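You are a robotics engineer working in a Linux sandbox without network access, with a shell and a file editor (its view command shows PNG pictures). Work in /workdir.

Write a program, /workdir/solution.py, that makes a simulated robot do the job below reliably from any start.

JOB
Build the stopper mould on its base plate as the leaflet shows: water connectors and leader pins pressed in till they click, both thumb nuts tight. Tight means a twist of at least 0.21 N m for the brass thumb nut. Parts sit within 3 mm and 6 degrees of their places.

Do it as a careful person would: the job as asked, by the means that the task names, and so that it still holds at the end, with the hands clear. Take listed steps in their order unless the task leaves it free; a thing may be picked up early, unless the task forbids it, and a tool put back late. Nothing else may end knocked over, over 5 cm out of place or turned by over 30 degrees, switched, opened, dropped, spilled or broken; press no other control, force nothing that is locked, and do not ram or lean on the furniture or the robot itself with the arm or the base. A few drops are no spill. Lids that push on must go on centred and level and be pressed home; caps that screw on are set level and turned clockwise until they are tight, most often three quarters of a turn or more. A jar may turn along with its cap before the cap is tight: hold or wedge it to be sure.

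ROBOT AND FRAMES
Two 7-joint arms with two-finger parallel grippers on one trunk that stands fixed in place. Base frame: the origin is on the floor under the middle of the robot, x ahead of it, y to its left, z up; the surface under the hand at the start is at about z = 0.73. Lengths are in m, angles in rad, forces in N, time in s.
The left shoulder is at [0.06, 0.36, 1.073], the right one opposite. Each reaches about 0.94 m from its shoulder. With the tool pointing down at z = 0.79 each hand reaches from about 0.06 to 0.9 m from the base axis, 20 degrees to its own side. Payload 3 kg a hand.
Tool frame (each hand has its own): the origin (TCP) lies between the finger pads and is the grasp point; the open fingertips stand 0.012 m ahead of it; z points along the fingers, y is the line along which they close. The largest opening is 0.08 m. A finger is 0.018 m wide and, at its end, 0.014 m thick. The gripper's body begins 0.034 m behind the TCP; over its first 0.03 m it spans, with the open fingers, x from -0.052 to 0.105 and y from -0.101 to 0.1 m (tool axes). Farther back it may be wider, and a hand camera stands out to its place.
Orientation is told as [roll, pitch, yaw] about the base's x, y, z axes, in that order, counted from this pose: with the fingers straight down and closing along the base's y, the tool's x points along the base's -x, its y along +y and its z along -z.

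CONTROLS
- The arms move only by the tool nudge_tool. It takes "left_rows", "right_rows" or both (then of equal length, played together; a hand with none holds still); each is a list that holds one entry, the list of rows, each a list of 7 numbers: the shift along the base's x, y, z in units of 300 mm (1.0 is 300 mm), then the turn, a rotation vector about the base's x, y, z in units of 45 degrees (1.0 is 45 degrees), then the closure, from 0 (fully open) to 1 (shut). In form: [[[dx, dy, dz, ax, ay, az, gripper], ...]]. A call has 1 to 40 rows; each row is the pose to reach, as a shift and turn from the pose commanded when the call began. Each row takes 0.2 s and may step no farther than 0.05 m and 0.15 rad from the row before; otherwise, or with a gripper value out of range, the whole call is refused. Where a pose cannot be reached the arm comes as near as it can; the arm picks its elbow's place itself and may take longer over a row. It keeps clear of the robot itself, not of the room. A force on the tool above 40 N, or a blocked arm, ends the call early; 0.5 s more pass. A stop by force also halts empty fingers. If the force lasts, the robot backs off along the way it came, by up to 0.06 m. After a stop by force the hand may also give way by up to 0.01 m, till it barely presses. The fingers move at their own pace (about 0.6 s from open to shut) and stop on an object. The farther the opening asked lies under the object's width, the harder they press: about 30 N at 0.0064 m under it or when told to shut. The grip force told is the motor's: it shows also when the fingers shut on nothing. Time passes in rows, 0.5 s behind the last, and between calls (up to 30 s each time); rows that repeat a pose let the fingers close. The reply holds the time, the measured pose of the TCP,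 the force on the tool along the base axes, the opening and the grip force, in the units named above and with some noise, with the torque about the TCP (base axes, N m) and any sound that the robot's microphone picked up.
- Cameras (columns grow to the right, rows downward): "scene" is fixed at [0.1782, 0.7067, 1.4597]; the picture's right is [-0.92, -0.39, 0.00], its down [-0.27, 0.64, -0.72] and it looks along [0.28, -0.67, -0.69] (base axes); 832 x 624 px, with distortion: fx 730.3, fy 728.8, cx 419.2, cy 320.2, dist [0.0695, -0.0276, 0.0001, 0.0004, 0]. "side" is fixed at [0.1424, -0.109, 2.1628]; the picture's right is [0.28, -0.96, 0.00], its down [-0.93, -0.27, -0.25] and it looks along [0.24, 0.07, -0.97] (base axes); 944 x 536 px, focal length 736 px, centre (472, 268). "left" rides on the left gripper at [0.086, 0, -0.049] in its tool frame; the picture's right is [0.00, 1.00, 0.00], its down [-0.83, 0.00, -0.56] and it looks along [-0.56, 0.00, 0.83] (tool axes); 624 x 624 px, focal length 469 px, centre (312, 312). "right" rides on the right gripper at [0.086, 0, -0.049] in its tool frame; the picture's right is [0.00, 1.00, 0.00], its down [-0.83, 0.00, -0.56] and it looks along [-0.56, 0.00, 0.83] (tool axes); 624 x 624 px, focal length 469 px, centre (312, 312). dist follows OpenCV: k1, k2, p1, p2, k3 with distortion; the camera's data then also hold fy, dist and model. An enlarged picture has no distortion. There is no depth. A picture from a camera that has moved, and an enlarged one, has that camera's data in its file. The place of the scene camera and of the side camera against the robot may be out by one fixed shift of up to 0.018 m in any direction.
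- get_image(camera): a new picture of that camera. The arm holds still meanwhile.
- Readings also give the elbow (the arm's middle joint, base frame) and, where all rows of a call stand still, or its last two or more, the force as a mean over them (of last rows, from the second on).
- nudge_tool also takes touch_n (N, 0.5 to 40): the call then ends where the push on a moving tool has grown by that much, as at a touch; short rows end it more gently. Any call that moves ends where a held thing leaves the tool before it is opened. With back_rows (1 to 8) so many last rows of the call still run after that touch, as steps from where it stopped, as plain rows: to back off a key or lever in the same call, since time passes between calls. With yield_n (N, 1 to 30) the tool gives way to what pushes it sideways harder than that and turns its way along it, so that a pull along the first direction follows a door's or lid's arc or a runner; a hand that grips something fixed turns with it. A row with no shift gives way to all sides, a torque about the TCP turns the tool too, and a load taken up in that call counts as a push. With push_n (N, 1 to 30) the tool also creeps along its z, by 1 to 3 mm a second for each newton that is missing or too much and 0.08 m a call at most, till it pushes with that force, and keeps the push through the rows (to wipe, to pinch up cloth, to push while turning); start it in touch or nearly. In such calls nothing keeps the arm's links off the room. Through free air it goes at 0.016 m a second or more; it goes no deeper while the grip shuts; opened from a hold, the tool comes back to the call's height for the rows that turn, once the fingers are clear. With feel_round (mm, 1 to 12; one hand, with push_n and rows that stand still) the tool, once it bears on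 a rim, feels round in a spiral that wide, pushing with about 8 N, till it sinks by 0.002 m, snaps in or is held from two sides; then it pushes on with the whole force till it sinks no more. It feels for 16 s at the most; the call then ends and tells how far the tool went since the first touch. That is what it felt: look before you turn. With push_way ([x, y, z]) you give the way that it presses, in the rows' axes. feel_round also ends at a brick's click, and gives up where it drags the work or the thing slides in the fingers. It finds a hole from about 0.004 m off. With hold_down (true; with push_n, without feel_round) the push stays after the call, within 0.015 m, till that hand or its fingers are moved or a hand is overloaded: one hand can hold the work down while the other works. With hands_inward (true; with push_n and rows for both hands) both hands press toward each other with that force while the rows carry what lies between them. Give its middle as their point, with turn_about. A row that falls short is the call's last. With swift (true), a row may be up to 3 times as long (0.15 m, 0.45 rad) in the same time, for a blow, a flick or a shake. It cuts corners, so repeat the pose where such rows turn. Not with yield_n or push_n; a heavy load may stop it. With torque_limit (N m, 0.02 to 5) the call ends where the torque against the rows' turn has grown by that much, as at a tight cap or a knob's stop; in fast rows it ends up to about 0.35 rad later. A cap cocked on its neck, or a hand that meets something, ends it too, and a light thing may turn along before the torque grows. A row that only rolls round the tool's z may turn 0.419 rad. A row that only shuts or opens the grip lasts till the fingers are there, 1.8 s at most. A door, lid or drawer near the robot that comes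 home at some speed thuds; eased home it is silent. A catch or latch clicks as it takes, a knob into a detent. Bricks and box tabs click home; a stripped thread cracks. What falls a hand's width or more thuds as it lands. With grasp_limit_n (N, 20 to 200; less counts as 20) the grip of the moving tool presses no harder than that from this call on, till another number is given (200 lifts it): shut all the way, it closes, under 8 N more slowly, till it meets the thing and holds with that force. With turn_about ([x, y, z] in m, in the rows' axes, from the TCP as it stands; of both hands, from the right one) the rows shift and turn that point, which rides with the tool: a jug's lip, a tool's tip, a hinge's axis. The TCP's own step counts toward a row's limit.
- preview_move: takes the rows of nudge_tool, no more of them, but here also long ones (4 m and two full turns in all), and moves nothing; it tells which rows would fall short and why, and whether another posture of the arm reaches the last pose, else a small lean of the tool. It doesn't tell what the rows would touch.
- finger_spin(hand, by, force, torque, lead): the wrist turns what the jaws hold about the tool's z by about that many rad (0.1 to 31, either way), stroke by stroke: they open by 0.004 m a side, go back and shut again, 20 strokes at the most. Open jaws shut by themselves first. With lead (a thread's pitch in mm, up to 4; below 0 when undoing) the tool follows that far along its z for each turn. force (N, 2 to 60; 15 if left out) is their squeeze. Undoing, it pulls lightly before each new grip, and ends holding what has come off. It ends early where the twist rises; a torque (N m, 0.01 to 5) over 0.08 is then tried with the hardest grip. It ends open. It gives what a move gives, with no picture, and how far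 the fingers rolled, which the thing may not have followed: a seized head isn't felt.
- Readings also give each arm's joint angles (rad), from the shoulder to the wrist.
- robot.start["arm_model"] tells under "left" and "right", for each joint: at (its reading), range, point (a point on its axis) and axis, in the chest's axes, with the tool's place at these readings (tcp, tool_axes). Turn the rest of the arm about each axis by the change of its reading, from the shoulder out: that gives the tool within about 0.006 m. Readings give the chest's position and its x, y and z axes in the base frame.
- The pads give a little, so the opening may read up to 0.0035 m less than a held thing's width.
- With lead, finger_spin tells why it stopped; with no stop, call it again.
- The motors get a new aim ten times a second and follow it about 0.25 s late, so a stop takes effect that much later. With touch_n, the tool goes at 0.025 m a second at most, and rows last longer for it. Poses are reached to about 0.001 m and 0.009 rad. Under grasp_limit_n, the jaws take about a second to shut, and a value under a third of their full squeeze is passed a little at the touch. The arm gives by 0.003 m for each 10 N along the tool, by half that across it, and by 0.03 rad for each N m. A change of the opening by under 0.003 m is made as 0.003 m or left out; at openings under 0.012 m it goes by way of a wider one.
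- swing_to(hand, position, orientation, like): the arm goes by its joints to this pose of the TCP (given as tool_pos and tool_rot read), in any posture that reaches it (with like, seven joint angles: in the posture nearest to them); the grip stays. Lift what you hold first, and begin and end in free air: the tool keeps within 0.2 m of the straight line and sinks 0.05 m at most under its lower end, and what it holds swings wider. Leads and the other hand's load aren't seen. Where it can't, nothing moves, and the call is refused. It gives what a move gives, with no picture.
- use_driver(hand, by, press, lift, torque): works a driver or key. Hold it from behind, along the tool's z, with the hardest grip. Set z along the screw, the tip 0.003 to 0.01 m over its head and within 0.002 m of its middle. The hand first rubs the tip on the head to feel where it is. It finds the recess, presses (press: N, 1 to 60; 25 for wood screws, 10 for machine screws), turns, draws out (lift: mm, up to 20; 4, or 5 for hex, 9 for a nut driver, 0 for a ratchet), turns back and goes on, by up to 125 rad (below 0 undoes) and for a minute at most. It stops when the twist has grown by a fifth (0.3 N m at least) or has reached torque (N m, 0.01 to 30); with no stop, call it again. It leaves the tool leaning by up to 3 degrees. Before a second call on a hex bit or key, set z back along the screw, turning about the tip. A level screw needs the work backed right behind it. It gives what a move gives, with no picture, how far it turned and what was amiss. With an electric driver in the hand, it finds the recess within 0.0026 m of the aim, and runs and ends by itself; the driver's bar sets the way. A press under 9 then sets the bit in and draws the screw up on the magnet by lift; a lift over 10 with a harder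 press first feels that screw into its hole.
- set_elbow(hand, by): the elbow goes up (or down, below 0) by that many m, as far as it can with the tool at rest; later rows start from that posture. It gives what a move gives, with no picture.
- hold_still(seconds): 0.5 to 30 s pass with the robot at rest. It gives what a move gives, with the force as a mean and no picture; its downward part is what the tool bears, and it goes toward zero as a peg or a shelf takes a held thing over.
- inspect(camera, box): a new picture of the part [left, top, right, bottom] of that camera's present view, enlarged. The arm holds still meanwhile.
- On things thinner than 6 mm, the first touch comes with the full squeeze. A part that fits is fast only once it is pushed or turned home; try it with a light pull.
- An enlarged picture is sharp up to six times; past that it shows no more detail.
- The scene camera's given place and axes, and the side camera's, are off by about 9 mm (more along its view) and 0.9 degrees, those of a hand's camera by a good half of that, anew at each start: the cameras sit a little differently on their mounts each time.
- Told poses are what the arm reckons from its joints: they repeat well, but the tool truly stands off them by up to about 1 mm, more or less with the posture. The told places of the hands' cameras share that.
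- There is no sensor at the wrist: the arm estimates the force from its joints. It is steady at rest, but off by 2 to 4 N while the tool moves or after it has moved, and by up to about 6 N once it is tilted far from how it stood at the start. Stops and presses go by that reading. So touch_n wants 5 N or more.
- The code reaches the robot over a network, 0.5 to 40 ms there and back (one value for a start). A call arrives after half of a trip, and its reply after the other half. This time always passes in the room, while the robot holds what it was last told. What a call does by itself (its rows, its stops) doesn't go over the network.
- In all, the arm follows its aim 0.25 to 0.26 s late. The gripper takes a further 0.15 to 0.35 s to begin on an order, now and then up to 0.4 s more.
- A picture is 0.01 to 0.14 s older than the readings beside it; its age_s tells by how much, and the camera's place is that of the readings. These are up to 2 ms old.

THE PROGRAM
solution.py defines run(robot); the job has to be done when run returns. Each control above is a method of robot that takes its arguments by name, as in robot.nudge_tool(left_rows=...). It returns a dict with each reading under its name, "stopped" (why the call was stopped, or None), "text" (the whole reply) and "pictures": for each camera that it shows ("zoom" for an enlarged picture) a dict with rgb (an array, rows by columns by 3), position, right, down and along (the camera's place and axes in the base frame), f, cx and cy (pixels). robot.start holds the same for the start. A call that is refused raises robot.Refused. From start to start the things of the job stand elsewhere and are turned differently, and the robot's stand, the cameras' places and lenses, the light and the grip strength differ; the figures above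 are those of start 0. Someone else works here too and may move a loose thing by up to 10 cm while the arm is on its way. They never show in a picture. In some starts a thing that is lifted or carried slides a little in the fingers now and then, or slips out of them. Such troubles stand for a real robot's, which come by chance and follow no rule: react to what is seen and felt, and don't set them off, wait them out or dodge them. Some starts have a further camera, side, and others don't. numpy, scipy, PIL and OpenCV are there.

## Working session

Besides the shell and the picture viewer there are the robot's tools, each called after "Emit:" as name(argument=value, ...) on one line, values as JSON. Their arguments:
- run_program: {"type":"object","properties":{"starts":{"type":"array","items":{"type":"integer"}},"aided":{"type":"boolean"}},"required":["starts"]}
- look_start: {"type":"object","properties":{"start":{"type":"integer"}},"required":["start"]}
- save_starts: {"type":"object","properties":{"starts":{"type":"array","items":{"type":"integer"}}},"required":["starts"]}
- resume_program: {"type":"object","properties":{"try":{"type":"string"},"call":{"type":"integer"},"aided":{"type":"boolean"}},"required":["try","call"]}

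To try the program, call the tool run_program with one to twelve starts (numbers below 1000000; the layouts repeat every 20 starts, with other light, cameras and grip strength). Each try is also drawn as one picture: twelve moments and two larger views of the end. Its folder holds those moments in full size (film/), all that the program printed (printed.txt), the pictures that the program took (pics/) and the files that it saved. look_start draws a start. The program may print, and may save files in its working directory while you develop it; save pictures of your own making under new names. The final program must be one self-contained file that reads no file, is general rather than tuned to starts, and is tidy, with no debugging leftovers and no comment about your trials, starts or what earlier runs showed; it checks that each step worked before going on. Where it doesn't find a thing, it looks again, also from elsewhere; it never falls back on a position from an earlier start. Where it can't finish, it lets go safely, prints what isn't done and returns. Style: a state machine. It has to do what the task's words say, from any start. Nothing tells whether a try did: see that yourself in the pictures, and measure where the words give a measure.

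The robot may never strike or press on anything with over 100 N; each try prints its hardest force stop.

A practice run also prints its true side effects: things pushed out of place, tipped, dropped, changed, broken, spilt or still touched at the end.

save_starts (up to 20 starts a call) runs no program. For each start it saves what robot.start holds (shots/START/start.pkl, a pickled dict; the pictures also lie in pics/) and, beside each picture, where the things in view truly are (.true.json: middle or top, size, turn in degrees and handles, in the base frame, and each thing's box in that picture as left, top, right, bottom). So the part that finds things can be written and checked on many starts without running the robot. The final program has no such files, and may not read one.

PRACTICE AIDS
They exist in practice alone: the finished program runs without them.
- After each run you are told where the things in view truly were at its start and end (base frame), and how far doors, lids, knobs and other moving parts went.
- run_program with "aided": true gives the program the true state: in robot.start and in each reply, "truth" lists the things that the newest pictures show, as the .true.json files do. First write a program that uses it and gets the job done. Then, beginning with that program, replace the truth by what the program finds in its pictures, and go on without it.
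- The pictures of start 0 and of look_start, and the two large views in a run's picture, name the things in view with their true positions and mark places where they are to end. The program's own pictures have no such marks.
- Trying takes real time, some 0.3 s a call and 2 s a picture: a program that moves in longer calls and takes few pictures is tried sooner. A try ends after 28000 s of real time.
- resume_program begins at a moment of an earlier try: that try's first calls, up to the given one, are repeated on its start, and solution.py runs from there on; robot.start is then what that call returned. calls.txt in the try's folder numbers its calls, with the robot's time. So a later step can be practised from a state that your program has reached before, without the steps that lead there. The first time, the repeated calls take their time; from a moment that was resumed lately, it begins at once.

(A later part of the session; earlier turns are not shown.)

```bash
cd /workdir && cat src/e_hand.py src/f_plan.py
```

```text
# ---------------------------------------------------------------- hands

CAMERA = pose(rotation(Y * -34.26 * DEG) @ rotation(Z * 90 * DEG), (0.0859, 0, -0.0485))
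WIDEST = 0.08
FINGERTIP = 12 * MM
FINGER = Block((23, 27, 47))
BODY_BOXES = np.array([[(-21, -102, -50), (21, 102, -34)], [(-32, -103, -115), (32, 103, -44)],
                       [(-53, -18, -115), (-27, 18, -47)], [(75, -14, -90), (114, 14, -49)],
                       [(32, -14, -115), (85, 14, -72)], [(-60, -60, -300), (60, 60, -108)]]) * MM
FINGER_BOXES = np.array([[(-9, 0, 5), (9, 15, 12)], [(-9.5, 0, -5), (9.5, 18, 5)],
                         [(-10, 0, -18), (10, 22, -5)], [(-11, 0, -34), (11, 27, -18)]]) * MM


class Trouble(Exception):
    """A step did not go as it should."""


def hand_boxes(opening):
    """The hand as boxes in the tool's frame, each given by two opposite corners."""
    finger = FINGER_BOXES + Y * opening / 2
    return np.vstack([BODY_BOXES, finger, finger * [1, -1, 1]])


def raised(frame, height):
    return shift(z=max(height - frame[2, 3], 0)) @ frame


def camera_at(place, yaw, lean):
    """The tool's pose that brings its camera to a place."""
    tool = tool_down((0, 0, 0), yaw, lean)
    return shift(*place - (tool @ CAMERA)[:3, 3]) @ tool


def looking_at(target, distance, yaw, lean):
    """The tool's pose whose camera faces a target from a distance."""
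    return camera_at(target - distance * (tool_down((0, 0, 0), yaw, lean) @ CAMERA)[:3, 2], yaw, lean)


class Hand:
    """One arm with its gripper and camera. 'aim' is the pose last commanded, 'tool' the measured one."""

    def __init__(self, robot, side):
        self.robot, self.side = robot, side
        self.sign = 1 if side == "left" else -1
        self.arm = Kinematics(robot.start["arm_model"][side], np.array(robot.start["chest position"]))
        self.home = tool_down((0.40, 0.62 * self.sign, 1.1))
        self.mount, self.white = pose(), None
        self.note(robot.start)
        self.aim, self.opening = self.tool, WIDEST

    def note(self, reply):
        def reading(name):
            return np.array(reply[f"{self.side}_{name}"])

        self.reply = reply
        self.tool = pose(Rotation.from_euler("xyz", reading("tool_rot")).as_matrix(), reading("tool_pos")) @ DOWNWARD
        self.joints, self.force, self.width = reading("joint angles"), reading("force"), float(reading("grip_width"))

    def arrive(self, reply, goal):
        """Takes in the reply to a move and tells whether it got there."""
        self.note(reply)
        distance, angle = gap(self.tool, goal)
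        arrived = not reply["stopped"] and distance < 5 * MM and angle < 0.06
        self.aim = goal if arrived else self.tool
        return arrived

    def glide(self, goal, stride=0.04, pause=0, **options):
        """Moves straight to a pose, by rows of a given length."""
        distance, angle = gap(goal, self.aim)
        count = int(min(np.ceil(max(distance / stride, angle / 0.12, 1)), 40 - pause))
        move = np.r_[(goal[:3, 3] - self.aim[:3, 3]) / 0.3,
                     rotation_vector(goal[:3, :3] @ self.aim[:3, :3].T) / (np.pi / 4)]
        rows = [[*(move * min(row / count, 1)).tolist(), float(1 - self.opening / WIDEST)]
                for row in range(1, count + pause + 1)]
        return self.arrive(self.robot.nudge_tool(**{f"{self.side}_rows": [rows]}, **options), goal)

    def move(self, goal, **options):
        if not self.glide(goal, **options):
            raise Trouble(f"the {self.side} hand was held up ({self.reply['stopped'] or 'out of reach'})")

    def back_off(self, way):
        """Draws away from a contact, during which the commanded pose may have run ahead of the tool."""
        self.glide(shift(*way) @ self.aim, stride=0.01)
        self.aim = self.tool

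    def grip(self, opening):
        self.opening = min(opening, WIDEST)
        self.glide(self.aim, pause=1)

    def swing(self, goal, posture=None):
        """Goes to a pose by the joints, through free air."""
        posture = self.arm.solve(goal) if posture is None else self.arm.follow(goal, posture)
        if posture is None:
            raise Trouble(f"the {self.side} arm has no posture for a pose")
        orientation = Rotation.from_matrix((goal @ DOWNWARD)[:3, :3]).as_euler("xyz")
        try:
            reply = self.robot.swing_to(hand=self.side, position=goal[:3, 3].tolist(),
                                        orientation=orientation.tolist(), like=posture.tolist())
        except self.robot.Refused as refusal:
            raise Trouble(f"the {self.side} arm could not swing ({refusal})") from refusal
        if not self.arrive(reply, goal):
            raise Trouble(f"the {self.side} arm's swing was cut short ({reply['stopped']})")

    def picture(self, target=None, radius=None):
        """A picture as it comes, enlarged around a target if one is given."""
        if target is None:
            return self.robot.get_image(camera=self.side)["pictures"][self.side]
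        local = carry(inverse(self.tool @ CAMERA @ self.mount), target)
        half = np.clip(469 * radius / local[2], 60, 311)
        middle = np.clip(312 + 469 * local[:2] / local[2], half, 624 - half)
        box = np.r_[middle - half, middle + half].astype(int).tolist()
        return self.robot.inspect(camera=self.side, box=box)["pictures"]["zoom"]

    def look(self, target=None, radius=None):
        picture = self.picture(target, radius)
        if self.white is None:
            pixels = picture["rgb"][:450].reshape(-1, 3) + 1.0
            self.white = np.median(pixels / pixels.mean(axis=1, keepdims=True), axis=0)
        fingers = [(FINGER, self.tool @ shift(0, side * (self.width / 2 + FINGER.half[1] + MM), -34 * MM))
                   for side in (1, -1)]
        return View(picture, self.mount, self.white, fingers)


# ---------------------------------------------------------------- planning

LEANS = np.array([0, 15, -15, 30, -30]) * DEG
FINGER_ROOM = 4 * MM
CRUISE = 0.2


@dataclass(eq=False)
class Hold:
    """A way to hold a part: the tool's pose in the part's frame, and the width between the pads."""

    tool: np.ndarray
    width: float
    cost: float = 0.0

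    @property
    def opening(self):
        return min(self.width + 2 * FINGER_ROOM, WIDEST)


@dataclass(eq=False)
class Stance:
    """A hand at a part: its hold, where the part then is, and the arm's posture."""

    hand: Hand
    hold: Hold
    frame: np.ndarray
    posture: np.ndarray
    cost: float

    @property
    def tool(self):
        return self.frame @ self.hold.tool


def holds(thing, for_handover=False):
    """The ways to take a resting thing from above, cheapest first. Those for a handover leave its top free."""
    shape, frame, grip = thing.kind.shape, thing.frame, thing.kind.grip * MM
    surface = shape.surface()
    heights = carry(frame, surface)[:, 2]
    if thing.lies:
        centre = carry(frame, Z * (shape.height - grip - FINGERTIP if for_handover else shape.height / 2))
        depth = min(FINGERTIP, centre[2] - heights.min() - 1.5 * MM)
        yaw, leans = heading(frame, 2), LEANS[:3]
        ways = [(0, 0)] if for_handover else [(0, 0), (180, 0), *itertools.product((90, -90), (0, 4, -4))]
    else:
        centre, depth = np.r_[thing.middle[:2], heights.max() - grip / 2], grip / 2
        yaw, leans = heading(frame), LEANS
        ways = [(0, 0)] if isinstance(shape, Turned) else [
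            (turn, x) for turn, half in zip((0, 90), shape.half) for x in (0, 12, -12, 25, -25, 40, -40)
            if abs(x) * MM < 0.65 * half]
    found = []
    for (turn, x), lean in itertools.product(ways, leans):
        rise = 9 * MM * abs(np.sin(lean)) - depth * (1 - np.cos(lean))
        tool = (inverse(frame) @ shift(*centre) @ spin(Z, yaw + turn * DEG)
                @ tool_down((x * MM, 0, rise), 0, lean) @ shift(z=depth - FINGERTIP))
        between = carry(inverse(tool), surface)
        width = np.ptp(between[(np.abs(between[:, 0]) < 9 * MM) & (between[:, 2] < FINGERTIP), 1])
        if width < WIDEST - 2 * FINGER_ROOM:
            found.append(Hold(tool, width, abs(lean) / (12 * DEG) + abs(x) / 12 + (thing.lies and turn % 180 != 0)))
    return sorted(found, key=lambda hold: hold.cost)


def twins(kind, frame):
    """The poses in which a resting part would look the same."""
    thing = Thing(kind, frame)
    if thing.lies:
        return [frame, thing.turned(np.pi)] if kind.shape.reversible else [frame]
    count = 2 if isinstance(kind.shape, Block) else 18
    return [frame @ spin(Z, 2 * np.pi * i / count) for i in range(count)]


def room(tool, opening, cloud):
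    """How far the hand's body and its fingers keep from a cloud of points."""
    boxes = hand_boxes(opening).astype(np.float32)
    local = carry(inverse(tool), cloud).astype(np.float32)
    local = local[np.all((local > [-0.08, -0.12, -0.3]) & (local < [0.13, 0.12, 0.03]), axis=1)]
    beyond = np.maximum(np.abs(local[:, None] - boxes.mean(axis=1)) - np.ptp(boxes, axis=1) / 2, 0)
    distances = np.sqrt(np.einsum("pbk,pbk->pb", beyond, beyond).min(axis=0, initial=1))
    return distances[:len(BODY_BOXES)].min(), distances[len(BODY_BOXES):].min()


def meeting_turn(kind, giving, taking):
    """The turn about a part's axis that gives a second hand's hold most room beside the first, or None."""
    giver = np.vstack([Block((high - low) / MM).surface() + (low + high) / 2 - Z * abs(high - low) / 2
                       for low, high in np.sort(hand_boxes(giving.width), axis=1)])
    giver = carry(giving.tool, giver)
    turns = [spin(Z, angle * DEG) for angle in range(0, 360, 180 if isinstance(kind.shape, Block) else 90)]
    rooms = np.array([room(turn @ taking.tool, taking.opening, giver) for turn in turns])
    merits = np.where((rooms > [6 * MM, MM]).all(axis=1), rooms[:, 0], 0)
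    return turns[merits.argmax()] if merits.any() else None


class Site:
    """What is known of the bench: the assembly, the loose things and the clutter."""

    def __init__(self, base):
        self.base = base
        self.level = base[2, 3] - BASE_PLATE.shape.height
        self.slab = Thing(BASE_PLATE, base @ Assembly.SLAB[1])
        self.built, self.things = [], []
        self.clutter = np.zeros((0, 3))
        self.setbacks = []
        self.area = None

    @property
    def assembly(self):
        return Assembly([(step.kind.shape, step.place) for step in self.built])

    def solids(self, without=None):
        """Everything whose shape is known, as (shape, pose)."""
        return ([(shape, self.base @ frame) for shape, frame in self.assembly.members]
                + [(thing.kind.shape, thing.frame) for thing in self.things if thing is not without])

    def missing(self):
        """The kinds of which fewer are known than there are."""
        known = [each.kind for each in (*self.built, *self.things)]
        return [kind for kind in (*PARTS, PIN_RACK, LONG_RACK) if known.count(kind) < kind.count]

    def update(self, views, any_attitude):
        """Forgets the things that the views no longer bear out, and looks for the missing ones."""
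        for thing in list(self.things):
            others = self.solids(thing)
            corners = carry(thing.frame, thing.kind.shape.corners(0))
            clear = [view for view in views if view.shows(corners, others).mean() > 0.7]
            if clear:
                self.things.remove(thing)
                seen = settle(thing, clear, 4 * MM, others)
                self.things += [seen] if seen.score > PLAUSIBLE else []
        placed = [self.slab] + [Thing(step.kind, self.base @ step.place) for step in self.built]
        overview = Overview(views, self.level)
        for attitudes in (False, True)[:1 + any_attitude]:
            kinds = [kind for kind in self.missing() if attitudes or kind is not EJECTOR_PIN]
            self.things += overview.find(kinds, placed + self.things, attitudes)
            for rack, pocket in itertools.product([thing for thing in self.things if thing.kind is PIN_RACK], PIN_POCKETS):
                pin = Thing(EJECTOR_PIN, rack.frame @ pocket)
                if EJECTOR_PIN in self.missing() and not any(
                        thing.kind is EJECTOR_PIN and overlap(pin, thing) for thing in self.things):
                    pin = settle(pin, views, 2 * MM, [(rack.kind.shape, rack.frame)])
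                    self.things += [pin] if pin.score > PLAUSIBLE else []

    def add_clutter(self, points):
        """Takes in points seen on other things, with the columns under them."""
        cell = 8 * MM
        columns = [points[points[:, 2] > self.level + drop] - Z * drop for drop in np.arange(0, 0.1, cell)]
        self.clutter = np.unique(np.rint(np.vstack([self.clutter, *columns]) / cell), axis=0) * cell

    def cloud(self, without=None):
        return np.vstack([self.clutter] + [carry(frame, shape.surface()) for shape, frame in self.solids(without)])

    def cruise(self, start, end, hang=0.0):
        """The height at which the tool passes over everything between two poses."""
        cloud = self.cloud()
        a, way = start[:2, 3], end[:2, 3] - start[:2, 3]
        along = np.clip((cloud[:, :2] - a) @ way / (way @ way + 1e-9), 0, 1)
        near = np.linalg.norm(cloud[:, :2] - a - along[:, None] * way, axis=1) < 0.16
        return max(cloud[near, 2].max(initial=0) + 0.05 + hang, self.level + CRUISE)

    def free_spots(self, thing):
        """Roomy places on the bench for a thing, the best first."""
        low, high = self.area.min(axis=0), self.area.max(axis=0)
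        spots = np.array([spot for spot in itertools.product(*map(np.arange, low, high, (0.015, 0.015)))
                          if cv2.pointPolygonTest(self.area, spot, True) > 0.02])
        space = cKDTree(self.cloud(thing)[:, :2]).query(spots)[0] - np.abs(thing.kind.shape.half).max()
        merit = np.minimum(space, 0.05) - 0.06 * np.linalg.norm(spots - thing.middle[:2], axis=1)
        chosen = []
        for i in np.argsort(-merit):
            if space[i] > 0 and len(chosen) < 6 and all(np.linalg.norm(spots[i] - s) > 0.05 for s in chosen):
                chosen.append(spots[i])
        return chosen


class Planner:
    """Chooses hands, holds and postures that keep clear of everything on the site."""

    def __init__(self, site, hands):
        self.site, self.hands = site, hands

    def stances(self, kind, hold, frame, cloud, rises=(0.0,)):
        """For each hand the best stance at a part, if need be some way above its pose."""
        cloud = cloud[np.linalg.norm(cloud[:, :2] - frame[:2, 3], axis=1) < 0.24]
        best = {}
        for twin in twins(kind, frame):
            for rise in rises:
                tool = shift(z=rise) @ twin @ hold.tool
                body, fingers = room(tool, hold.opening, cloud)
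                if body > 3 * MM and fingers > 0.5 * MM:
                    break
            else:
                continue
            cost = rise / (10 * MM) + 2 * max(1 - body / (15 * MM), 0) + 3 * max(1 - fingers / (5 * MM), 0)
            for hand in self.hands:
                if hand in best and best[hand].cost <= cost:
                    continue
                posture = hand.arm.solve(tool)
                if posture is None or hand.arm.follow(raised(tool, self.site.level + CRUISE + 0.04), posture) is None:
                    continue
                total = cost + 2 * hand.arm.strain(posture) + 4 * sum(
                    side == hand.side and np.less(gap(tool, failed), (0.02, 0.25)).all()
                    for side, failed in self.site.setbacks)
                if hand not in best or total < best[hand].cost:
                    best[hand] = Stance(hand, hold, shift(z=rise) @ twin, posture, total)
        return best

    def placings(self, step, hold, cloud):
        """The stances that bring a part to its place, or so far onto its guides that it slides down them."""
        rises = np.arange(0, step.mouth - step.z - 6 if step.finish == "lay" else 0, 2) * MM
        return self.stances(step.kind, hold, self.site.base @ step.place, cloud, rises if len(rises) else (0.0,))

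    def direct(self, thing, step, cloud):
        """The stances for taking an upright part and placing it with the same hand."""
        best, lowest = None, np.inf
        for hold in holds(thing):
            if hold.cost + 1.5 > lowest:
                break
            takings = self.stances(thing.kind, hold, thing.frame, cloud)
            placings = self.placings(step, hold, cloud) if takings else {}
            for hand in takings.keys() & placings.keys():
                cost = hold.cost + takings[hand].cost + placings[hand].cost
                if cost < lowest:
                    best, lowest = (takings[hand], placings[hand]), cost
        return best, lowest

    def via_handover(self, thing, step, cloud):
        """The stances for taking a part with one hand and placing it with the other."""
        best, lowest, placings = None, np.inf, {}
        upright = [hold for hold in holds(Thing(thing.kind, pose())) if hold.tool[2, 2] < -0.999]
        for hold in holds(thing, True):
            if hold.cost + 1.5 > lowest:
                break
            for taking in self.stances(thing.kind, hold, thing.frame, cloud).values():
                other = next((other for other in upright if meeting_turn(thing.kind, hold, other) is not None), None)
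                if other is not None and other not in placings:
                    placings[other] = self.placings(step, other, cloud)
                for placing in placings.get(other, {}).values():
                    cost = 1 + hold.cost + other.cost + taking.cost + placing.cost
                    if placing.hand is not taking.hand and cost < lowest:
                        best, lowest = (taking, placing), cost
        return best, lowest

    def meeting(self, giver, giving, taker, taking):
        """The pose of a part at which two hands hold it with ease; their tools are given in its frame."""
        apart = unit(giving[:3, 2] - taking[:3, 2])
        options = []
        for roll in np.arange(12) * np.pi / 6:
            frame = (shift(0.45, 0, self.site.level + 0.28) @ spin(Y, roll)
                     @ pose(align(apart, -giver.sign * Y)) @ shift(*-giving[:3, 3]))
            tools = frame @ giving, frame @ taking
            postures = [hand.arm.solve(tool) if tool[2, 2] < 0.1 else None for hand, tool in zip((giver, taker), tools)]
            if all(posture is not None for posture in postures):
                options.append((giver.arm.strain(postures[0]) + taker.arm.strain(postures[1]), frame))
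        if not options:
            raise Trouble("the hands cannot meet")
        return min(options, key=lambda option: option[0])[1]

    def plan(self, thing, step, without=None):
        """The stances for taking and for placing a thing, or None, and their cost."""
        cloud = self.site.cloud(without or thing)
        return self.direct(thing, step, cloud) if thing.stands else self.via_handover(thing, step, cloud)

    def resting(self, thing, hold, hand, step):
        """The stance that sets a held thing down on a free spot where it is easy to take again."""
        cloud, best, lowest = self.site.cloud(thing), None, np.inf
        for spot in self.site.free_spots(thing):
            for yaw in np.arange(8 if thing.lies else 4 if thing.has_heading else 1) * np.pi / 4:
                frame = shift(*spot) @ spin(Z, yaw) @ shift(*-thing.middle[:2]) @ thing.frame
                stance = self.stances(thing.kind, hold, frame, cloud).get(hand)
                if stance is not None and stance.cost < lowest:
                    cost = stance.cost + self.plan(Thing(thing.kind, frame), step, thing)[1]
                    if cost < lowest:
                        best, lowest = stance, cost
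            if best is not None:
                break
        return best

    def aside(self, thing, step):
        """The stances for first moving a thing to a better spot."""
        cloud, takings = self.site.cloud(thing), []
        for hold in holds(thing):
            takings += self.stances(thing.kind, hold, thing.frame, cloud).values()
        for taking in sorted(takings, key=lambda stance: stance.cost + stance.hold.cost)[:3]:
            placing = self.resting(thing, taking.hold, taking.hand, step)
            if placing is not None:
                return taking, placing
        return None
```

```bash
cd /workdir && cat src/g_build.py src/z_dev.py; cat off.py mont.py
```

```text
# ---------------------------------------------------------------- the job

LOOKOUTS = ((0.36, 0.08), (0.36, -0.15), (0.36, 0.3), (0.55, 0.08), (0.55, -0.15), (0.25, 0.08))
CALIBRATION_VIEWS = (((-0.03, 0.06), 0, (25, 15)), ((0.03, -0.06), 0, (-10, 5, 20)), ((0, 0.02), 70, (10, 0)),
                     ((0, -0.03), -90, (-5, 5)), ((0, 0.03), -90, (30, 20)), ((0.02, 0), -165, (15, 5)))
SURVEY_STATIONS = ((0.06, 0.12, 10), (0.06, 0.38, 10), (-0.14, 0.38, 20), (-0.14, 0.12, 20))
LOOK_GAP = 0.07
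HOVER_GAP = 0.014
ATTEMPTS = 6


class Builder:
    """The state machine. Each state is a method that returns the next one."""

    def __init__(self, robot):
        self.robot = robot
        self.hands = [Hand(robot, side) for side in ("left", "right")]
        self.site = self.planner = None
        self.thing = self.taking = self.placing = self.carrier = self.held = None
        self.moving_aside = False
        self.last_seen = None
        self.attempts = self.surveys = 0

    def run(self, state):
        while state is not None:
            try:
                checkpoint(self, state)  # DEV
                state = state()
            except (Trouble, self.robot.Refused) as trouble:
                print(f"{state.__name__}: {trouble}")
                state = self.recover

    @property
    def step(self):
        return STEPS[len(self.site.built)]

    # ------------------------------------------------------------ getting about

    def other(self, hand):
        return self.hands[hand is self.hands[0]]

    def park(self, hand):
        if gap(hand.aim, hand.home)[0] > 0.01:
            if self.site is not None:
                self.rise(hand, self.site.cruise(hand.aim, hand.home))
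            hand.swing(hand.home)

    def rise(self, hand, height):
        if hand.aim[2, 3] < height - 0.01:
            hand.move(raised(hand.aim, height))

    def travel(self, hand, goal, posture=None, hang=0.0):
        """Goes up, across and comes to rest above a goal."""
        self.park(self.other(hand))
        height = self.site.cruise(hand.aim, goal, hang)
        self.rise(hand, height)
        hand.swing(raised(goal, height), posture)

    def glance(self, hand, tools):
        """A picture from the first of some poses that the arm reaches with ease, or None."""
        for tool in tools:
            posture = hand.arm.solve(tool)
            if posture is not None and hand.arm.strain(posture) < 2.5:
                try:
                    hand.swing(tool, posture)
                    return hand.look()
                except Trouble as trouble:
                    print(trouble)
        return None

    def glance_down(self, hand, x, y, height, lean=20):
        return self.glance(hand, [camera_at(np.array([x, y, height]), 0, (lean + more) * DEG)
                                  for more in (0, -10, 10, -20)])

    # ------------------------------------------------------------ states: finding things

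    def locate_base(self):
        """Finds the base plate and, from it, how each camera sits on its hand."""
        base = None
        for x, y in LOOKOUTS:
            hand = self.hands[y < 0]
            self.park(self.other(hand))
            view = self.glance_down(hand, x, y, 1.2 - 0.03 * self.attempts)
            base = view and find_ports(view, 0.746)
            if base is not None:
                break
        else:
            raise Trouble("the base plate is not to be seen")
        middle = carry(base, Y * Assembly.SLAB[1][1, 3])
        views = {}
        for hand in self.hands:
            self.park(self.other(hand))
            found = [self.glance(hand, [looking_at(middle + [x, y * hand.sign, 0], 0.31 + 0.02 * self.attempts,
                                                   yaw * hand.sign * DEG, lean * DEG) for lean in leans])
                     for (x, y), yaw, leans in CALIBRATION_VIEWS]
            views[hand] = [view for view in found if view]
        result = calibrate(views, base)
        if result is None:
            raise Trouble("too few pictures show the base plate clearly")
        self.site = Site(result[0])
        self.planner = Planner(self.site, self.hands)
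        for hand, mount in result[1].items():
            hand.mount = mount
        return self.survey

    def survey(self):
        """Looks over the whole bench, and maps the parts and whatever else stands there."""
        site = self.site
        x, y = site.base[:2, 3] + 0.06 * min(self.surveys, 1) * np.array([np.cos(self.surveys), np.sin(2 * self.surveys)])
        pairs = []
        for hand in sorted(self.hands, key=lambda each: gap(each.aim, each.home)[0] < 0.01):
            self.park(self.other(hand))
            self.rise(hand, site.level + CRUISE)
            for dx, dy, lean in SURVEY_STATIONS:
                pair = [self.glance_down(hand, x + dx + step, y + (dy + step) * hand.sign, site.level + 0.36, lean)
                        for step in (0, 0.04)]
                pairs.append([view for view in pair if view])
        site.update(sum(pairs, []), any_attitude=self.surveys > 0)
        if self.surveys == 0:
            site.area = cv2.convexHull(np.vstack([thing.footprint() for thing in (site.slab, *site.things)]))[:, 0]
            for pair in pairs:
                if len(pair) == 2:
                    site.add_clutter(relief(*pair, site.level, site.solids()))
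        self.surveys += 1
        dev_survey(self, pairs)  # DEV
        return self.survey if site.missing() and self.surveys == 1 else self.choose

    def search(self):
        """Looks again around the place where something went amiss."""
        site = self.site
        x, y = self.last_seen[:2]
        hand = self.hands[int(y < site.base[1, 3])]
        self.park(self.other(hand))
        self.rise(hand, site.level + CRUISE + 0.03)
        views = [self.glance_down(hand, x + dx, y + dy, site.level + 0.34) for dx, dy in ((-0.1, -0.05), (-0.04, 0.05))]
        if any(views):
            site.update([view for view in views if view], any_attitude=True)
        dev_survey(self, views)  # DEV
        return self.survey if self.step.kind in site.missing() else self.choose

    # ------------------------------------------------------------ states: building

    def choose(self):
        """Chooses the part for the next step and how to handle it."""
        if len(self.site.built) == len(STEPS):
            return self.finish
        things = [thing for thing in self.site.things if thing.kind is self.step.kind]
        if not things:
            raise Trouble(f"no {self.step.kind.name} is to be seen")
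        (stances, _), self.thing = min(((self.planner.plan(thing, self.step), thing) for thing in things),
                                       key=lambda option: option[0][1])
        self.moving_aside = stances is None
        if self.moving_aside:
            stances = self.planner.aside(self.thing, self.step)
        if stances is None:
            raise Trouble(f"there is no way to take the {self.thing.kind.name}")
        self.taking, self.placing = stances
        self.last_seen = self.thing.middle
        return self.take

    def take(self):
        """Looks at the part from close by, grips it and lifts it."""
        site, thing, stance = self.site, self.thing, self.taking
        hand = stance.hand
        above = shift(z=LOOK_GAP) @ stance.tool
        self.travel(hand, above, stance.posture)
        hand.opening = stance.hold.opening
        hand.move(above)
        view = hand.look(thing.middle, 0.035) if thing.lies else hand.look()
        seen = settle(thing, [view], 4 * MM, site.solids(thing))
        dev_view("take", view, [(thing.kind.shape, seen.frame)], f"score {seen.score:.2f} moved {(seen.middle - thing.middle) * 1e3} turn {gap(seen.frame, thing.frame)[1] / DEG:.1f}")  # DEV
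        if seen.score < PLAUSIBLE:
            site.things.remove(thing)
            raise Trouble(f"the {thing.kind.name} is not where it was")
        change = seen.frame @ inverse(thing.frame)
        distance, angle = gap(seen.frame, thing.frame)
        thing.frame = seen.frame
        if distance > 5 * MM or angle > 8 * DEG:
            return self.choose
        tool = change @ stance.tool
        hand.move(shift(z=LOOK_GAP - 0.01) @ tool)
        hand.move(tool, stride=5 * MM, touch_n=8)
        hand.grip(0)
        self.carrier, self.held = hand, inverse(hand.tool) @ change @ stance.frame
        site.things.remove(thing)
        self.check_grip(stance.hold)
        hand.move(shift(z=0.03) @ hand.aim, stride=8 * MM)
        self.check_grip(stance.hold)
        return self.set_aside if self.moving_aside else self.insert if thing.stands else self.hand_over

    def check_grip(self, hold):
        if not -4.5 * MM < self.carrier.width - hold.width < 2 * MM:
            raise Trouble(f"the fingers do not hold the {self.thing.kind.name} as they should")

    @property
    def hang(self):
        """How far the held part reaches below the tool."""
        return -carry(self.carrier.aim @ self.held, self.thing.kind.shape.corners(0))[:, 2].min() + self.carrier.aim[2, 3]

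    def release(self, hold):
        """Lets go and draws the fingers up."""
        hand = self.carrier
        hand.grip(hold.opening)
        self.carrier = None
        hand.back_off(Z * LOOK_GAP)

    def set_aside(self):
        """Sets the part down on a free spot."""
        hand, stance = self.carrier, self.placing
        self.travel(hand, stance.tool, stance.posture, self.hang)
        hand.move(shift(z=0.015) @ stance.tool)
        hand.glide(stance.tool, stride=2 * MM, touch_n=6)
        self.release(stance.hold)
        self.site.things.append(Thing(self.thing.kind, stance.frame))
        return self.choose

    def find_held(self, view):
        """Finds how the part sits in the fingers."""
        hand, shape = self.carrier, self.thing.kind.shape
        x, y, z = hand.tool[:3, :3].T
        frame = hand.tool @ self.held
        ways = freedoms([(x, 1.5 * MM), (y, MM), (z, 1.5 * MM)], [(x, 0.01), (y, 0.04), (z, 0.01)])
        found = fit(shape, frame, [view], ways, 3 * MM, pivot=hand.tool[:3, 3])
        score = support(shape, found, [view], 0.4 * MM)[0]
        dev_view("held", view, [(shape, found)], f"score {score:.2f} shift {(found[:3, 3] - frame[:3, 3]) @ hand.tool[:3, :3] * 1e3} turn {rotation_vector(found[:3, :3] @ frame[:3, :3].T) @ hand.tool[:3, :3] / DEG}")  # DEV
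        self.held = inverse(hand.tool) @ found
        return found

    def hand_over(self):
        """Passes a part that lay on its side to the other hand, which takes it by its top."""
        giver, taker, hold = self.carrier, self.placing.hand, self.placing.hold
        turn = meeting_turn(self.thing.kind, self.taking.hold, hold)
        meeting = self.planner.meeting(giver, inverse(self.held), taker, turn @ hold.tool)
        self.travel(giver, meeting @ inverse(self.held), hang=self.hang)
        self.last_seen = giver.tool[:3, 3]
        self.check_grip(self.taking.hold)
        taker.opening = hold.opening + 4 * MM
        taker.swing(meeting @ turn @ hold.tool @ shift(z=-0.15))
        taker.move(taker.aim @ shift(z=0.1))
        frame = self.find_held(taker.look()) @ turn
        taker.move(frame @ hold.tool @ shift(z=-0.035))
        taker.move(frame @ hold.tool, stride=4 * MM, touch_n=8)
        taker.grip(0)
        if abs(taker.width - hold.width) > 4.5 * MM:
            raise Trouble(f"the {taker.side} hand did not get hold of the {self.thing.kind.name}")
        giver.grip(self.taking.hold.opening + 4 * MM)
        self.carrier, self.held = taker, inverse(taker.tool) @ frame
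        giver.move(giver.aim @ shift(z=-0.12))
        self.check_grip(hold)
        return self.insert

    def insert(self):
        """Brings the part over its place, lines it up by sight and lowers it."""
        site, step, hand, stance = self.site, self.step, self.carrier, self.placing
        seat = site.base @ step.place
        lift = (step.mouth - step.z) * MM + HOVER_GAP - (stance.frame[2, 3] - seat[2, 3])
        hover = shift(z=lift) @ stance.tool
        self.travel(hand, hover, stance.posture, self.hang + 0.03)
        hand.move(hover)
        self.check_grip(stance.hold)
        view = hand.look()
        found = self.find_held(view)
        ways = freedoms([(X, MM), (Y, MM), (Z, 0.5 * MM)], [(Z, 0.003)])
        base = fit(site.assembly, site.base, [view], ways, 2 * MM, [(step.kind.shape, found)], seat[:3, 3])
        dev_view("base", view, [(site.assembly, base)], f"support {support(site.assembly, base, [view], 0.4 * MM, [(step.kind.shape, found)])} shift {((base @ step.place)[:3, 3] - seat[:3, 3]) * 1e3}", [(step.kind.shape, found)])  # DEV
        if isinstance(step.kind.shape, Block):
            base = site.base
        goal = base @ inverse(site.base) @ stance.frame @ inverse(self.held)
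        hand.move(shift(z=lift - 0.008) @ goal)
        seated = stance.frame[2, 3] - seat[2, 3] < MM
        hand.glide(shift(z=-1.5 * MM * seated) @ goal, stride=2 * MM, touch_n=10)
        short = hand.tool[2, 3] - goal[2, 3]
        print(f"short {short * 1e3:.1f}")  # DEV
        return {"lay": self.lay, "press": self.press, "screw": self.screw}[step.finish]

    def lay(self):
        self.release(self.placing.hold)
        return self.check

    def press(self):
        hand = self.carrier
        hand.glide(hand.aim, pause=10, push_n=28)
        self.release(self.placing.hold)
        return self.check

    def screw(self):
        hand = self.carrier
        for _ in range(4):
            hand.note(self.robot.finger_spin(hand=hand.side, by=20, force=15, torque=0.3, lead=1.5))
        hand.aim = hand.tool
        self.release(self.placing.hold)
        return self.check

    def check(self):
        """Sees whether the part sits at its place."""
        site, step, hand = self.site, self.step, self.placing.hand
        view = hand.look()
        seat = site.base @ step.place
        ways = freedoms([(X, MM), (Y, MM), (Z, 3 * MM)], [(Z, 0.01)])
        found = fit(step.kind.shape, seat, [view], ways, 4 * MM, site.solids())
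        dev_view("check", view, [(step.kind.shape, found)], f"support {support(step.kind.shape, found, [view], 0.4 * MM, site.solids())} shift {(found[:3, 3] - seat[:3, 3]) * 1e3}", site.solids())  # DEV
        site.built.append(step)
        self.attempts = 0
        return self.choose

    def recover(self):
        """Frees the hands after a trouble and has another look."""
        self.attempts += 1
        if self.attempts > ATTEMPTS:
            return None
        if self.site is None:
            return self.locate_base
        if self.carrier is not None:
            if self.carrier.width > 2 * MM:
                return None
            self.release(self.taking.hold)
        return self.search

    def finish(self):
        for hand in self.hands:
            self.park(hand)
        return None


def run(robot):
    builder = Builder(robot)
    builder.run(builder.locate_base)


# ---------------------------------------------------------------- development only
import pickle, time, io, base64
np.set_printoptions(precision=2, suppress=True, linewidth=170)
SHARED = {k.name: k for k in (*PARTS, PIN_RACK, LONG_RACK, BASE_PLATE)}
SHARED.update({f"step{i}": s for i, s in enumerate(STEPS)})
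CALLS = [0]


class Spy:
    def __init__(self, robot):
        self.robot, self.start, self.Refused = robot, robot.start, robot.Refused

    def __getattr__(self, name):
        def call(**kw):
            CALLS[0] += 1
            r = getattr(self.robot, name)(**kw)
            self.last = r
            extra = {k: v for k, v in r.items() if not k.startswith(("left_", "right_", "chest", "text", "pictures", "truth", "time_s", "stopped")) and "joints allow" not in k}
            opts = {k: v for k, v in kw.items() if k in ("touch_n", "push_n", "feel_round", "by", "torque", "torque_limit", "yield_n")}
            h = kw.get("hand") or ("left" if "left_rows" in kw else "right")
            if name not in ("get_image", "inspect") and (opts or extra or r.get("stopped") or abs(r[h + "_gripper_force"] - getattr(Spy, h, 0)) > 8):
                print(f"    #{CALLS[0]} t={r['time_s']:.0f} {name} {h} {opts} z={r[h + '_tool_pos'][2]} F={r[h + '_force']} w={r[h + '_grip_width']} g={r[h + '_gripper_force']}", (r.get("stopped") or "").split("hand): ")[-1][:60], extra or "")
            if name not in ("get_image", "inspect"):
                setattr(Spy, h, r[h + "_gripper_force"])
            return r
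        return call


class Saver(pickle.Pickler):
    def persistent_id(self, obj):
        if isinstance(obj, Spy):
            return "robot"
        if isinstance(obj, (Kind, Step)):
            return next(k for k, v in SHARED.items() if v is obj)
        if isinstance(obj, type) and obj.__name__ in globals() and obj.__module__ == Kind.__module__:
            return "class:" + obj.__name__
        return None


def restore(data, robot):
    class Loader(pickle.Unpickler):
        def persistent_load(self, key):
            return robot if key == "robot" else globals()[key[6:]] if key.startswith("class:") else SHARED[key]
    return Loader(io.BytesIO(data)).load()


def checkpoint(builder, state):
    name = state.__name__
    built = len(builder.site.built) if builder.site else -1
    if name == "choose" or name == "take":
        print(f"== #{CALLS[0]} {name} {built} {STEPS[built].kind.name if built < len(STEPS) else ''}" + (f" {builder.taking.hand.side}>{builder.placing.hand.side} aside={builder.moving_aside}" if name == "take" else "")) if name == "take" else None
    else:
        print(f"  - #{CALLS[0]} {name}")
    for hand in builder.hands:
        hand.reply = {k: v for k, v in hand.reply.items() if k not in ("pictures", "truth")}
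    with open(f"state_{CALLS[0]:04d}_{name}.pkl", "wb") as f:
        Saver(f).dump(builder)
    if STOP_AT is not None and name == "choose" and built >= STOP_AT:
        raise StopIteration


def dev_view(tag, view, items, text, others=()):
    print(f"    #{CALLS[0]} {tag}: {text}")
    im = np.clip(view.image[..., ::-1], 0, 255).astype(np.uint8).copy()
    for shape, frame in items:
        for p in view.edges_of(shape, frame, others)[1]:
            cv2.circle(im, tuple(int(x * 16) for x in p), 10, (255, 0, 255), -1, cv2.LINE_AA, 4)
    cv2.imwrite(f"dev_{CALLS[0]:04d}_{tag}.jpg", im)


def dev_survey(builder, pairs):
    site = builder.site
    print("base", site.base[:3, 3] * 1e3, heading(site.base) / DEG, "clutter", len(site.clutter))
    print(*[f"{''.join(w[0] for w in t.kind.name.split())}:{t.score:.2f}" for t in site.things])
    im = np.zeros((700, 450, 3), np.uint8)
    for pts, tint in ((site.clutter, (0.3, 0.6, 1)), (site.cloud()[len(site.clutter):], (1, 1, 0.5))):
        for p in pts[np.argsort(pts[:, 2])]:
            cv2.circle(im, (int((p[0] - site.base[0, 3] + 0.3) * 500), int(350 - (p[1] - site.base[1, 3]) * 500)), 2, [float(c * min(255, 60 + (p[2] - site.level) * 1200)) for c in tint], -1)
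    cv2.imwrite("dev_map.jpg", im)


def run(robot):
    spy = Spy(robot)
    try:
        if RESUME is None:
            builder = Builder(spy)
            builder.run(builder.locate_base)
        else:
            CALLS[0] = RESUME[1]
            builder = restore(base64.b64decode(RESUME[0]), spy)
            builder.run(getattr(builder, RESUME[2]))
    except StopIteration:
        pass
import glob,pickle,time,sys,json,os
for f in ('a_geom','kin','b_shapes','c_vision','d_find','e_hand','f_plan','g_build','z_dev'):
    exec(compile(open(f'/workdir/src/{f}.py').read(),f,'exec'))
def state(run,call=None):
    fs=sorted(glob.glob(f'/workdir/runs/{run}/state_*.pkl'))
    f=fs[-1] if call is None else [f for f in fs if int(os.path.basename(f)[6:10])<=call][-1]
    return restore(open(f,'rb').read(),None)
def getview(run,call,b,width=0.08,side=None):
    f=glob.glob(f'/workdir/runs/{run}/pics/{call:03d}_*.png')[0]; j=json.load(open(f[:-3]+'json')); j['rgb']=cv2.imread(f)[...,::-1]
    side=side or ('left' if 'left' in f else 'right'); h=[h for h in b.hands if h.side==side][0]
    v=View(j,h.mount,h.white); t=v.told@inverse(CAMERA); v.screens=[(FINGER,t@shift(0,s*(width/2+FINGER.half[1]+MM),-0.034)) for s in (1,-1)]; v.tool=t
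    return v
def calls(run): return [int(os.path.basename(f).split('_')[0]) for f in sorted(glob.glob(f'/workdir/runs/{run}/pics/*.png'))]
def draw(v,items,scale=1,others=()):
    im=cv2.resize(np.clip(v.image[...,::-1],0,255).astype(np.uint8),None,fx=scale,fy=scale,interpolation=cv2.INTER_CUBIC)
    for shape,frame in items:
        for p in v.edges_of(shape,frame,others)[1]: cv2.circle(im,tuple(int(x*16) for x in (p+.5)*scale-.5),12,(255,0,255),-1,cv2.LINE_AA,4)
    return im
import sys,cv2,numpy as np
out=sys.argv[1]; cols=int(sys.argv[2]); w=int(sys.argv[3]); fs=sys.argv[4:]
ims=[]
for f in fs:
    im=cv2.imread(f); h=int(im.shape[0]*w/im.shape[1]); im=cv2.resize(im,(w,h),interpolation=cv2.INTER_AREA if w<im.shape[1] else cv2.INTER_CUBIC)
    cv2.putText(im,'/'.join(f.split('/')[-3:])[-30:],(4,14),0,0.45,(0,255,255),1); ims.append(im)
H=max(i.shape[0] for i in ims)
ims=[np.pad(i,((0,H-i.shape[0]),(0,0),(0,0))) for i in ims]
while len(ims)%cols: ims.append(np.zeros_like(ims[0]))
cv2.imwrite(out,np.vstack([np.hstack(ims[i:i+cols]) for i in range(0,len(ims),cols)]))
```

Emit:
resume_program(try="010_start3", call=97)

```text
start 3: the program ran to its end; ended at 1186 s after 380 calls; force stops 1, the hardest at 40 N; side effects: none; picture: runs/011_start3/film.png
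truly, at the start (base frame, m): black ejector plate middle [0.384, 0.329, 0.737], turned -92.0 degrees; red retainer plate middle [0.481, 0.297, 0.735], turned 105.0 degrees; silver core plate middle [0.576, 0.347, 0.739], turned -86.0 degrees; blue clamp plate middle [0.736, 0.406, 0.735], turned -93.0 degrees; ejector pin middle [0.64, -0.117, 0.779], turned -90.0 degrees; copper core middle [0.402, -0.049, 0.747], turned -162.0 degrees; ejector pin middle [0.64, -0.162, 0.779], turned -90.0 degrees; copper core middle [0.678, -0.232, 0.747], turned 46.0 degrees; ejector pin middle [0.64, -0.207, 0.779], turned -90.0 degrees; copper core middle [0.413, -0.124, 0.747], turned -166.0 degrees; yellow return spring middle [0.617, 0.165, 0.742], turned 94.0 degrees; green riser block middle [0.445, 0.456, 0.755], turned -108.0 degrees; yellow return spring middle [0.379, 0.004, 0.742], turned -170.0 degrees; green riser block middle [0.374, 0.127, 0.755], turned 6.0 degrees; black leader pin middle [0.362, -0.342, 0.738], turned -175.0 degrees; brass thumb nut middle [0.662, 0.065, 0.744], turned -167.0 degrees
truly, at the end (base frame, m): black ejector plate middle [0.51, 0.06, 0.753], turned -90.0 degrees; red retainer plate middle [0.51, 0.06, 0.765], turned 90.0 degrees; silver core plate middle [0.51, 0.06, 0.805], turned -90.0 degrees; blue clamp plate middle [0.51, 0.06, 0.819], turned -90.0 degrees; ejector pin middle [0.51, 0.06, 0.798], turned -70.0 degrees; copper core middle [0.51, 0.034, 0.825], turned -113.0 degrees; ejector pin middle [0.51, 0.086, 0.798], turned -70.0 degrees; copper core middle [0.51, 0.06, 0.825], turned 136.0 degrees; ejector pin middle [0.51, 0.034, 0.798], turned -71.0 degrees; copper core middle [0.51, 0.086, 0.825], turned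 -139.0 degrees; green riser block middle [0.51, -0.026, 0.771], turned -90.0 degrees; yellow return spring middle [0.51, 0.01, 0.783], turned 180.0 degrees; green riser block middle [0.51, 0.145, 0.771], turned -93.0 degrees; black leader pin middle [0.51, 0.01, 0.822], turned 91.0 degrees; brass thumb nut middle [0.51, 0.146, 0.838], turned -137.0 degrees; black leader pin middle [0.51, 0.11, 0.822], turned 92.0 degrees
stops so far': '1, the hardest at 40 N'}
    #462 t=944 nudge_tool left {} z=0.7602 F=[-0.4, -2.0, 1.1] w=0.0273 g=29.3  {'stops so far': '1, the hardest at 40 N'}
    #463 t=946 nudge_tool left {} z=0.7903 F=[-1.1, 0.3, -0.6] w=0.0273 g=29.2  {'stops so far': '1, the hardest at 40 N'}
  - #463 insert
    #464 t=947 nudge_tool left {} z=0.9617 F=[-2.6, -0.6, -2.4] w=0.0273 g=28.7  {'stops so far': '1, the hardest at 40 N'}
    #465 t=949 swing_to left {} z=0.9623 F=[-1.3, 0.2, -0.6] w=0.0273 g=29.4  {'stops so far': '1, the hardest at 40 N'}
    #466 t=950 nudge_tool left {} z=0.8921 F=[0.2, -2.1, 1.4] w=0.0273 g=28.7  {'stops so far': '1, the hardest at 40 N'}
    #467 held: score 0.71 shift [0.29 0.54 0.3 ] turn [ 0.06 -0.1   0.  ]
    #467 base: support (np.float64(0.8563080869814576), 452) shift [-0.42  0.47 -0.34]
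    #468 t=951 nudge_tool left {} z=0.8846 F=[-0.2, -1.2, 1.6] w=0.0273 g=28.6  {'stops so far': '1, the hardest at 40 N'}
    #469 t=954 nudge_tool left {'touch_n': 10} z=0.8634 F=[0.3, -1.9, 0.7] w=0.0271 g=29.0 the force on the tool changed by as much as was asked; the c {'stops so far': '1, the hardest at 40 N'}
short 9.2
  - #469 screw
    #470 t=1018 finger_spin left {'by': 20, 'torque': 0.3} z=0.8605 F=[-1.6, -1.1, 0.8] w=0.0429 g=0.1  {'stops so far': '1, the hardest at 40 N', 'fingers rolled': 18.675, 'strokes': 7}
    #471 t=1081 finger_spin left {'by': 20, 'torque': 0.3} z=0.8569 F=[-0.8, -0.6, 0.2] w=0.0418 g=0.1  {'stops so far': '1, the hardest at 40 N', 'fingers rolled': 15.708, 'strokes': 6}
    #472 t=1143 finger_spin left {'by': 20, 'torque': 0.3} z=0.859 F=[0.2, -0.5, 0.3] w=0.0415 g=0.0 the twist at the wrist rose to the torque asked for {'stops so far': '1, the hardest at 40 N', 'fingers rolled': 10.891, 'strokes': 6}
    #473 t=1180 finger_spin left {'by': 20, 'torque': 0.3} z=0.8608 F=[-1.7, 0.3, 0.1] w=0.0415 g=0.1 the twist at the wrist rose to the torque asked for {'stops so far': '1, the hardest at 40 N', 'fingers rolled': 5.725, 'strokes': 5}
    #474 t=1182 nudge_tool left {} z=0.8608 F=[-1.7, 0.4, 0.2] w=0.0355 g=0.0  {'stops so far': '1, the hardest at 40 N'}
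    #475 t=1184 nudge_tool left {} z=0.931 F=[-1.0, 0.5, 0.7] w=0.0355 g=0.0  {'stops so far': '1, the hardest at 40 N'}
  - #475 check
    #476 check: support (np.float64(0.80882763442222), 169) shift [-0.21  0.23  0.23]
  - #476 finish
    #477 t=1186 swing_to left {} z=1.1003 F=[1.0, -0.4, 1.9] w=0.0355 g=0.0  {'stops so far': '1, the hardest at 40 N'}
```

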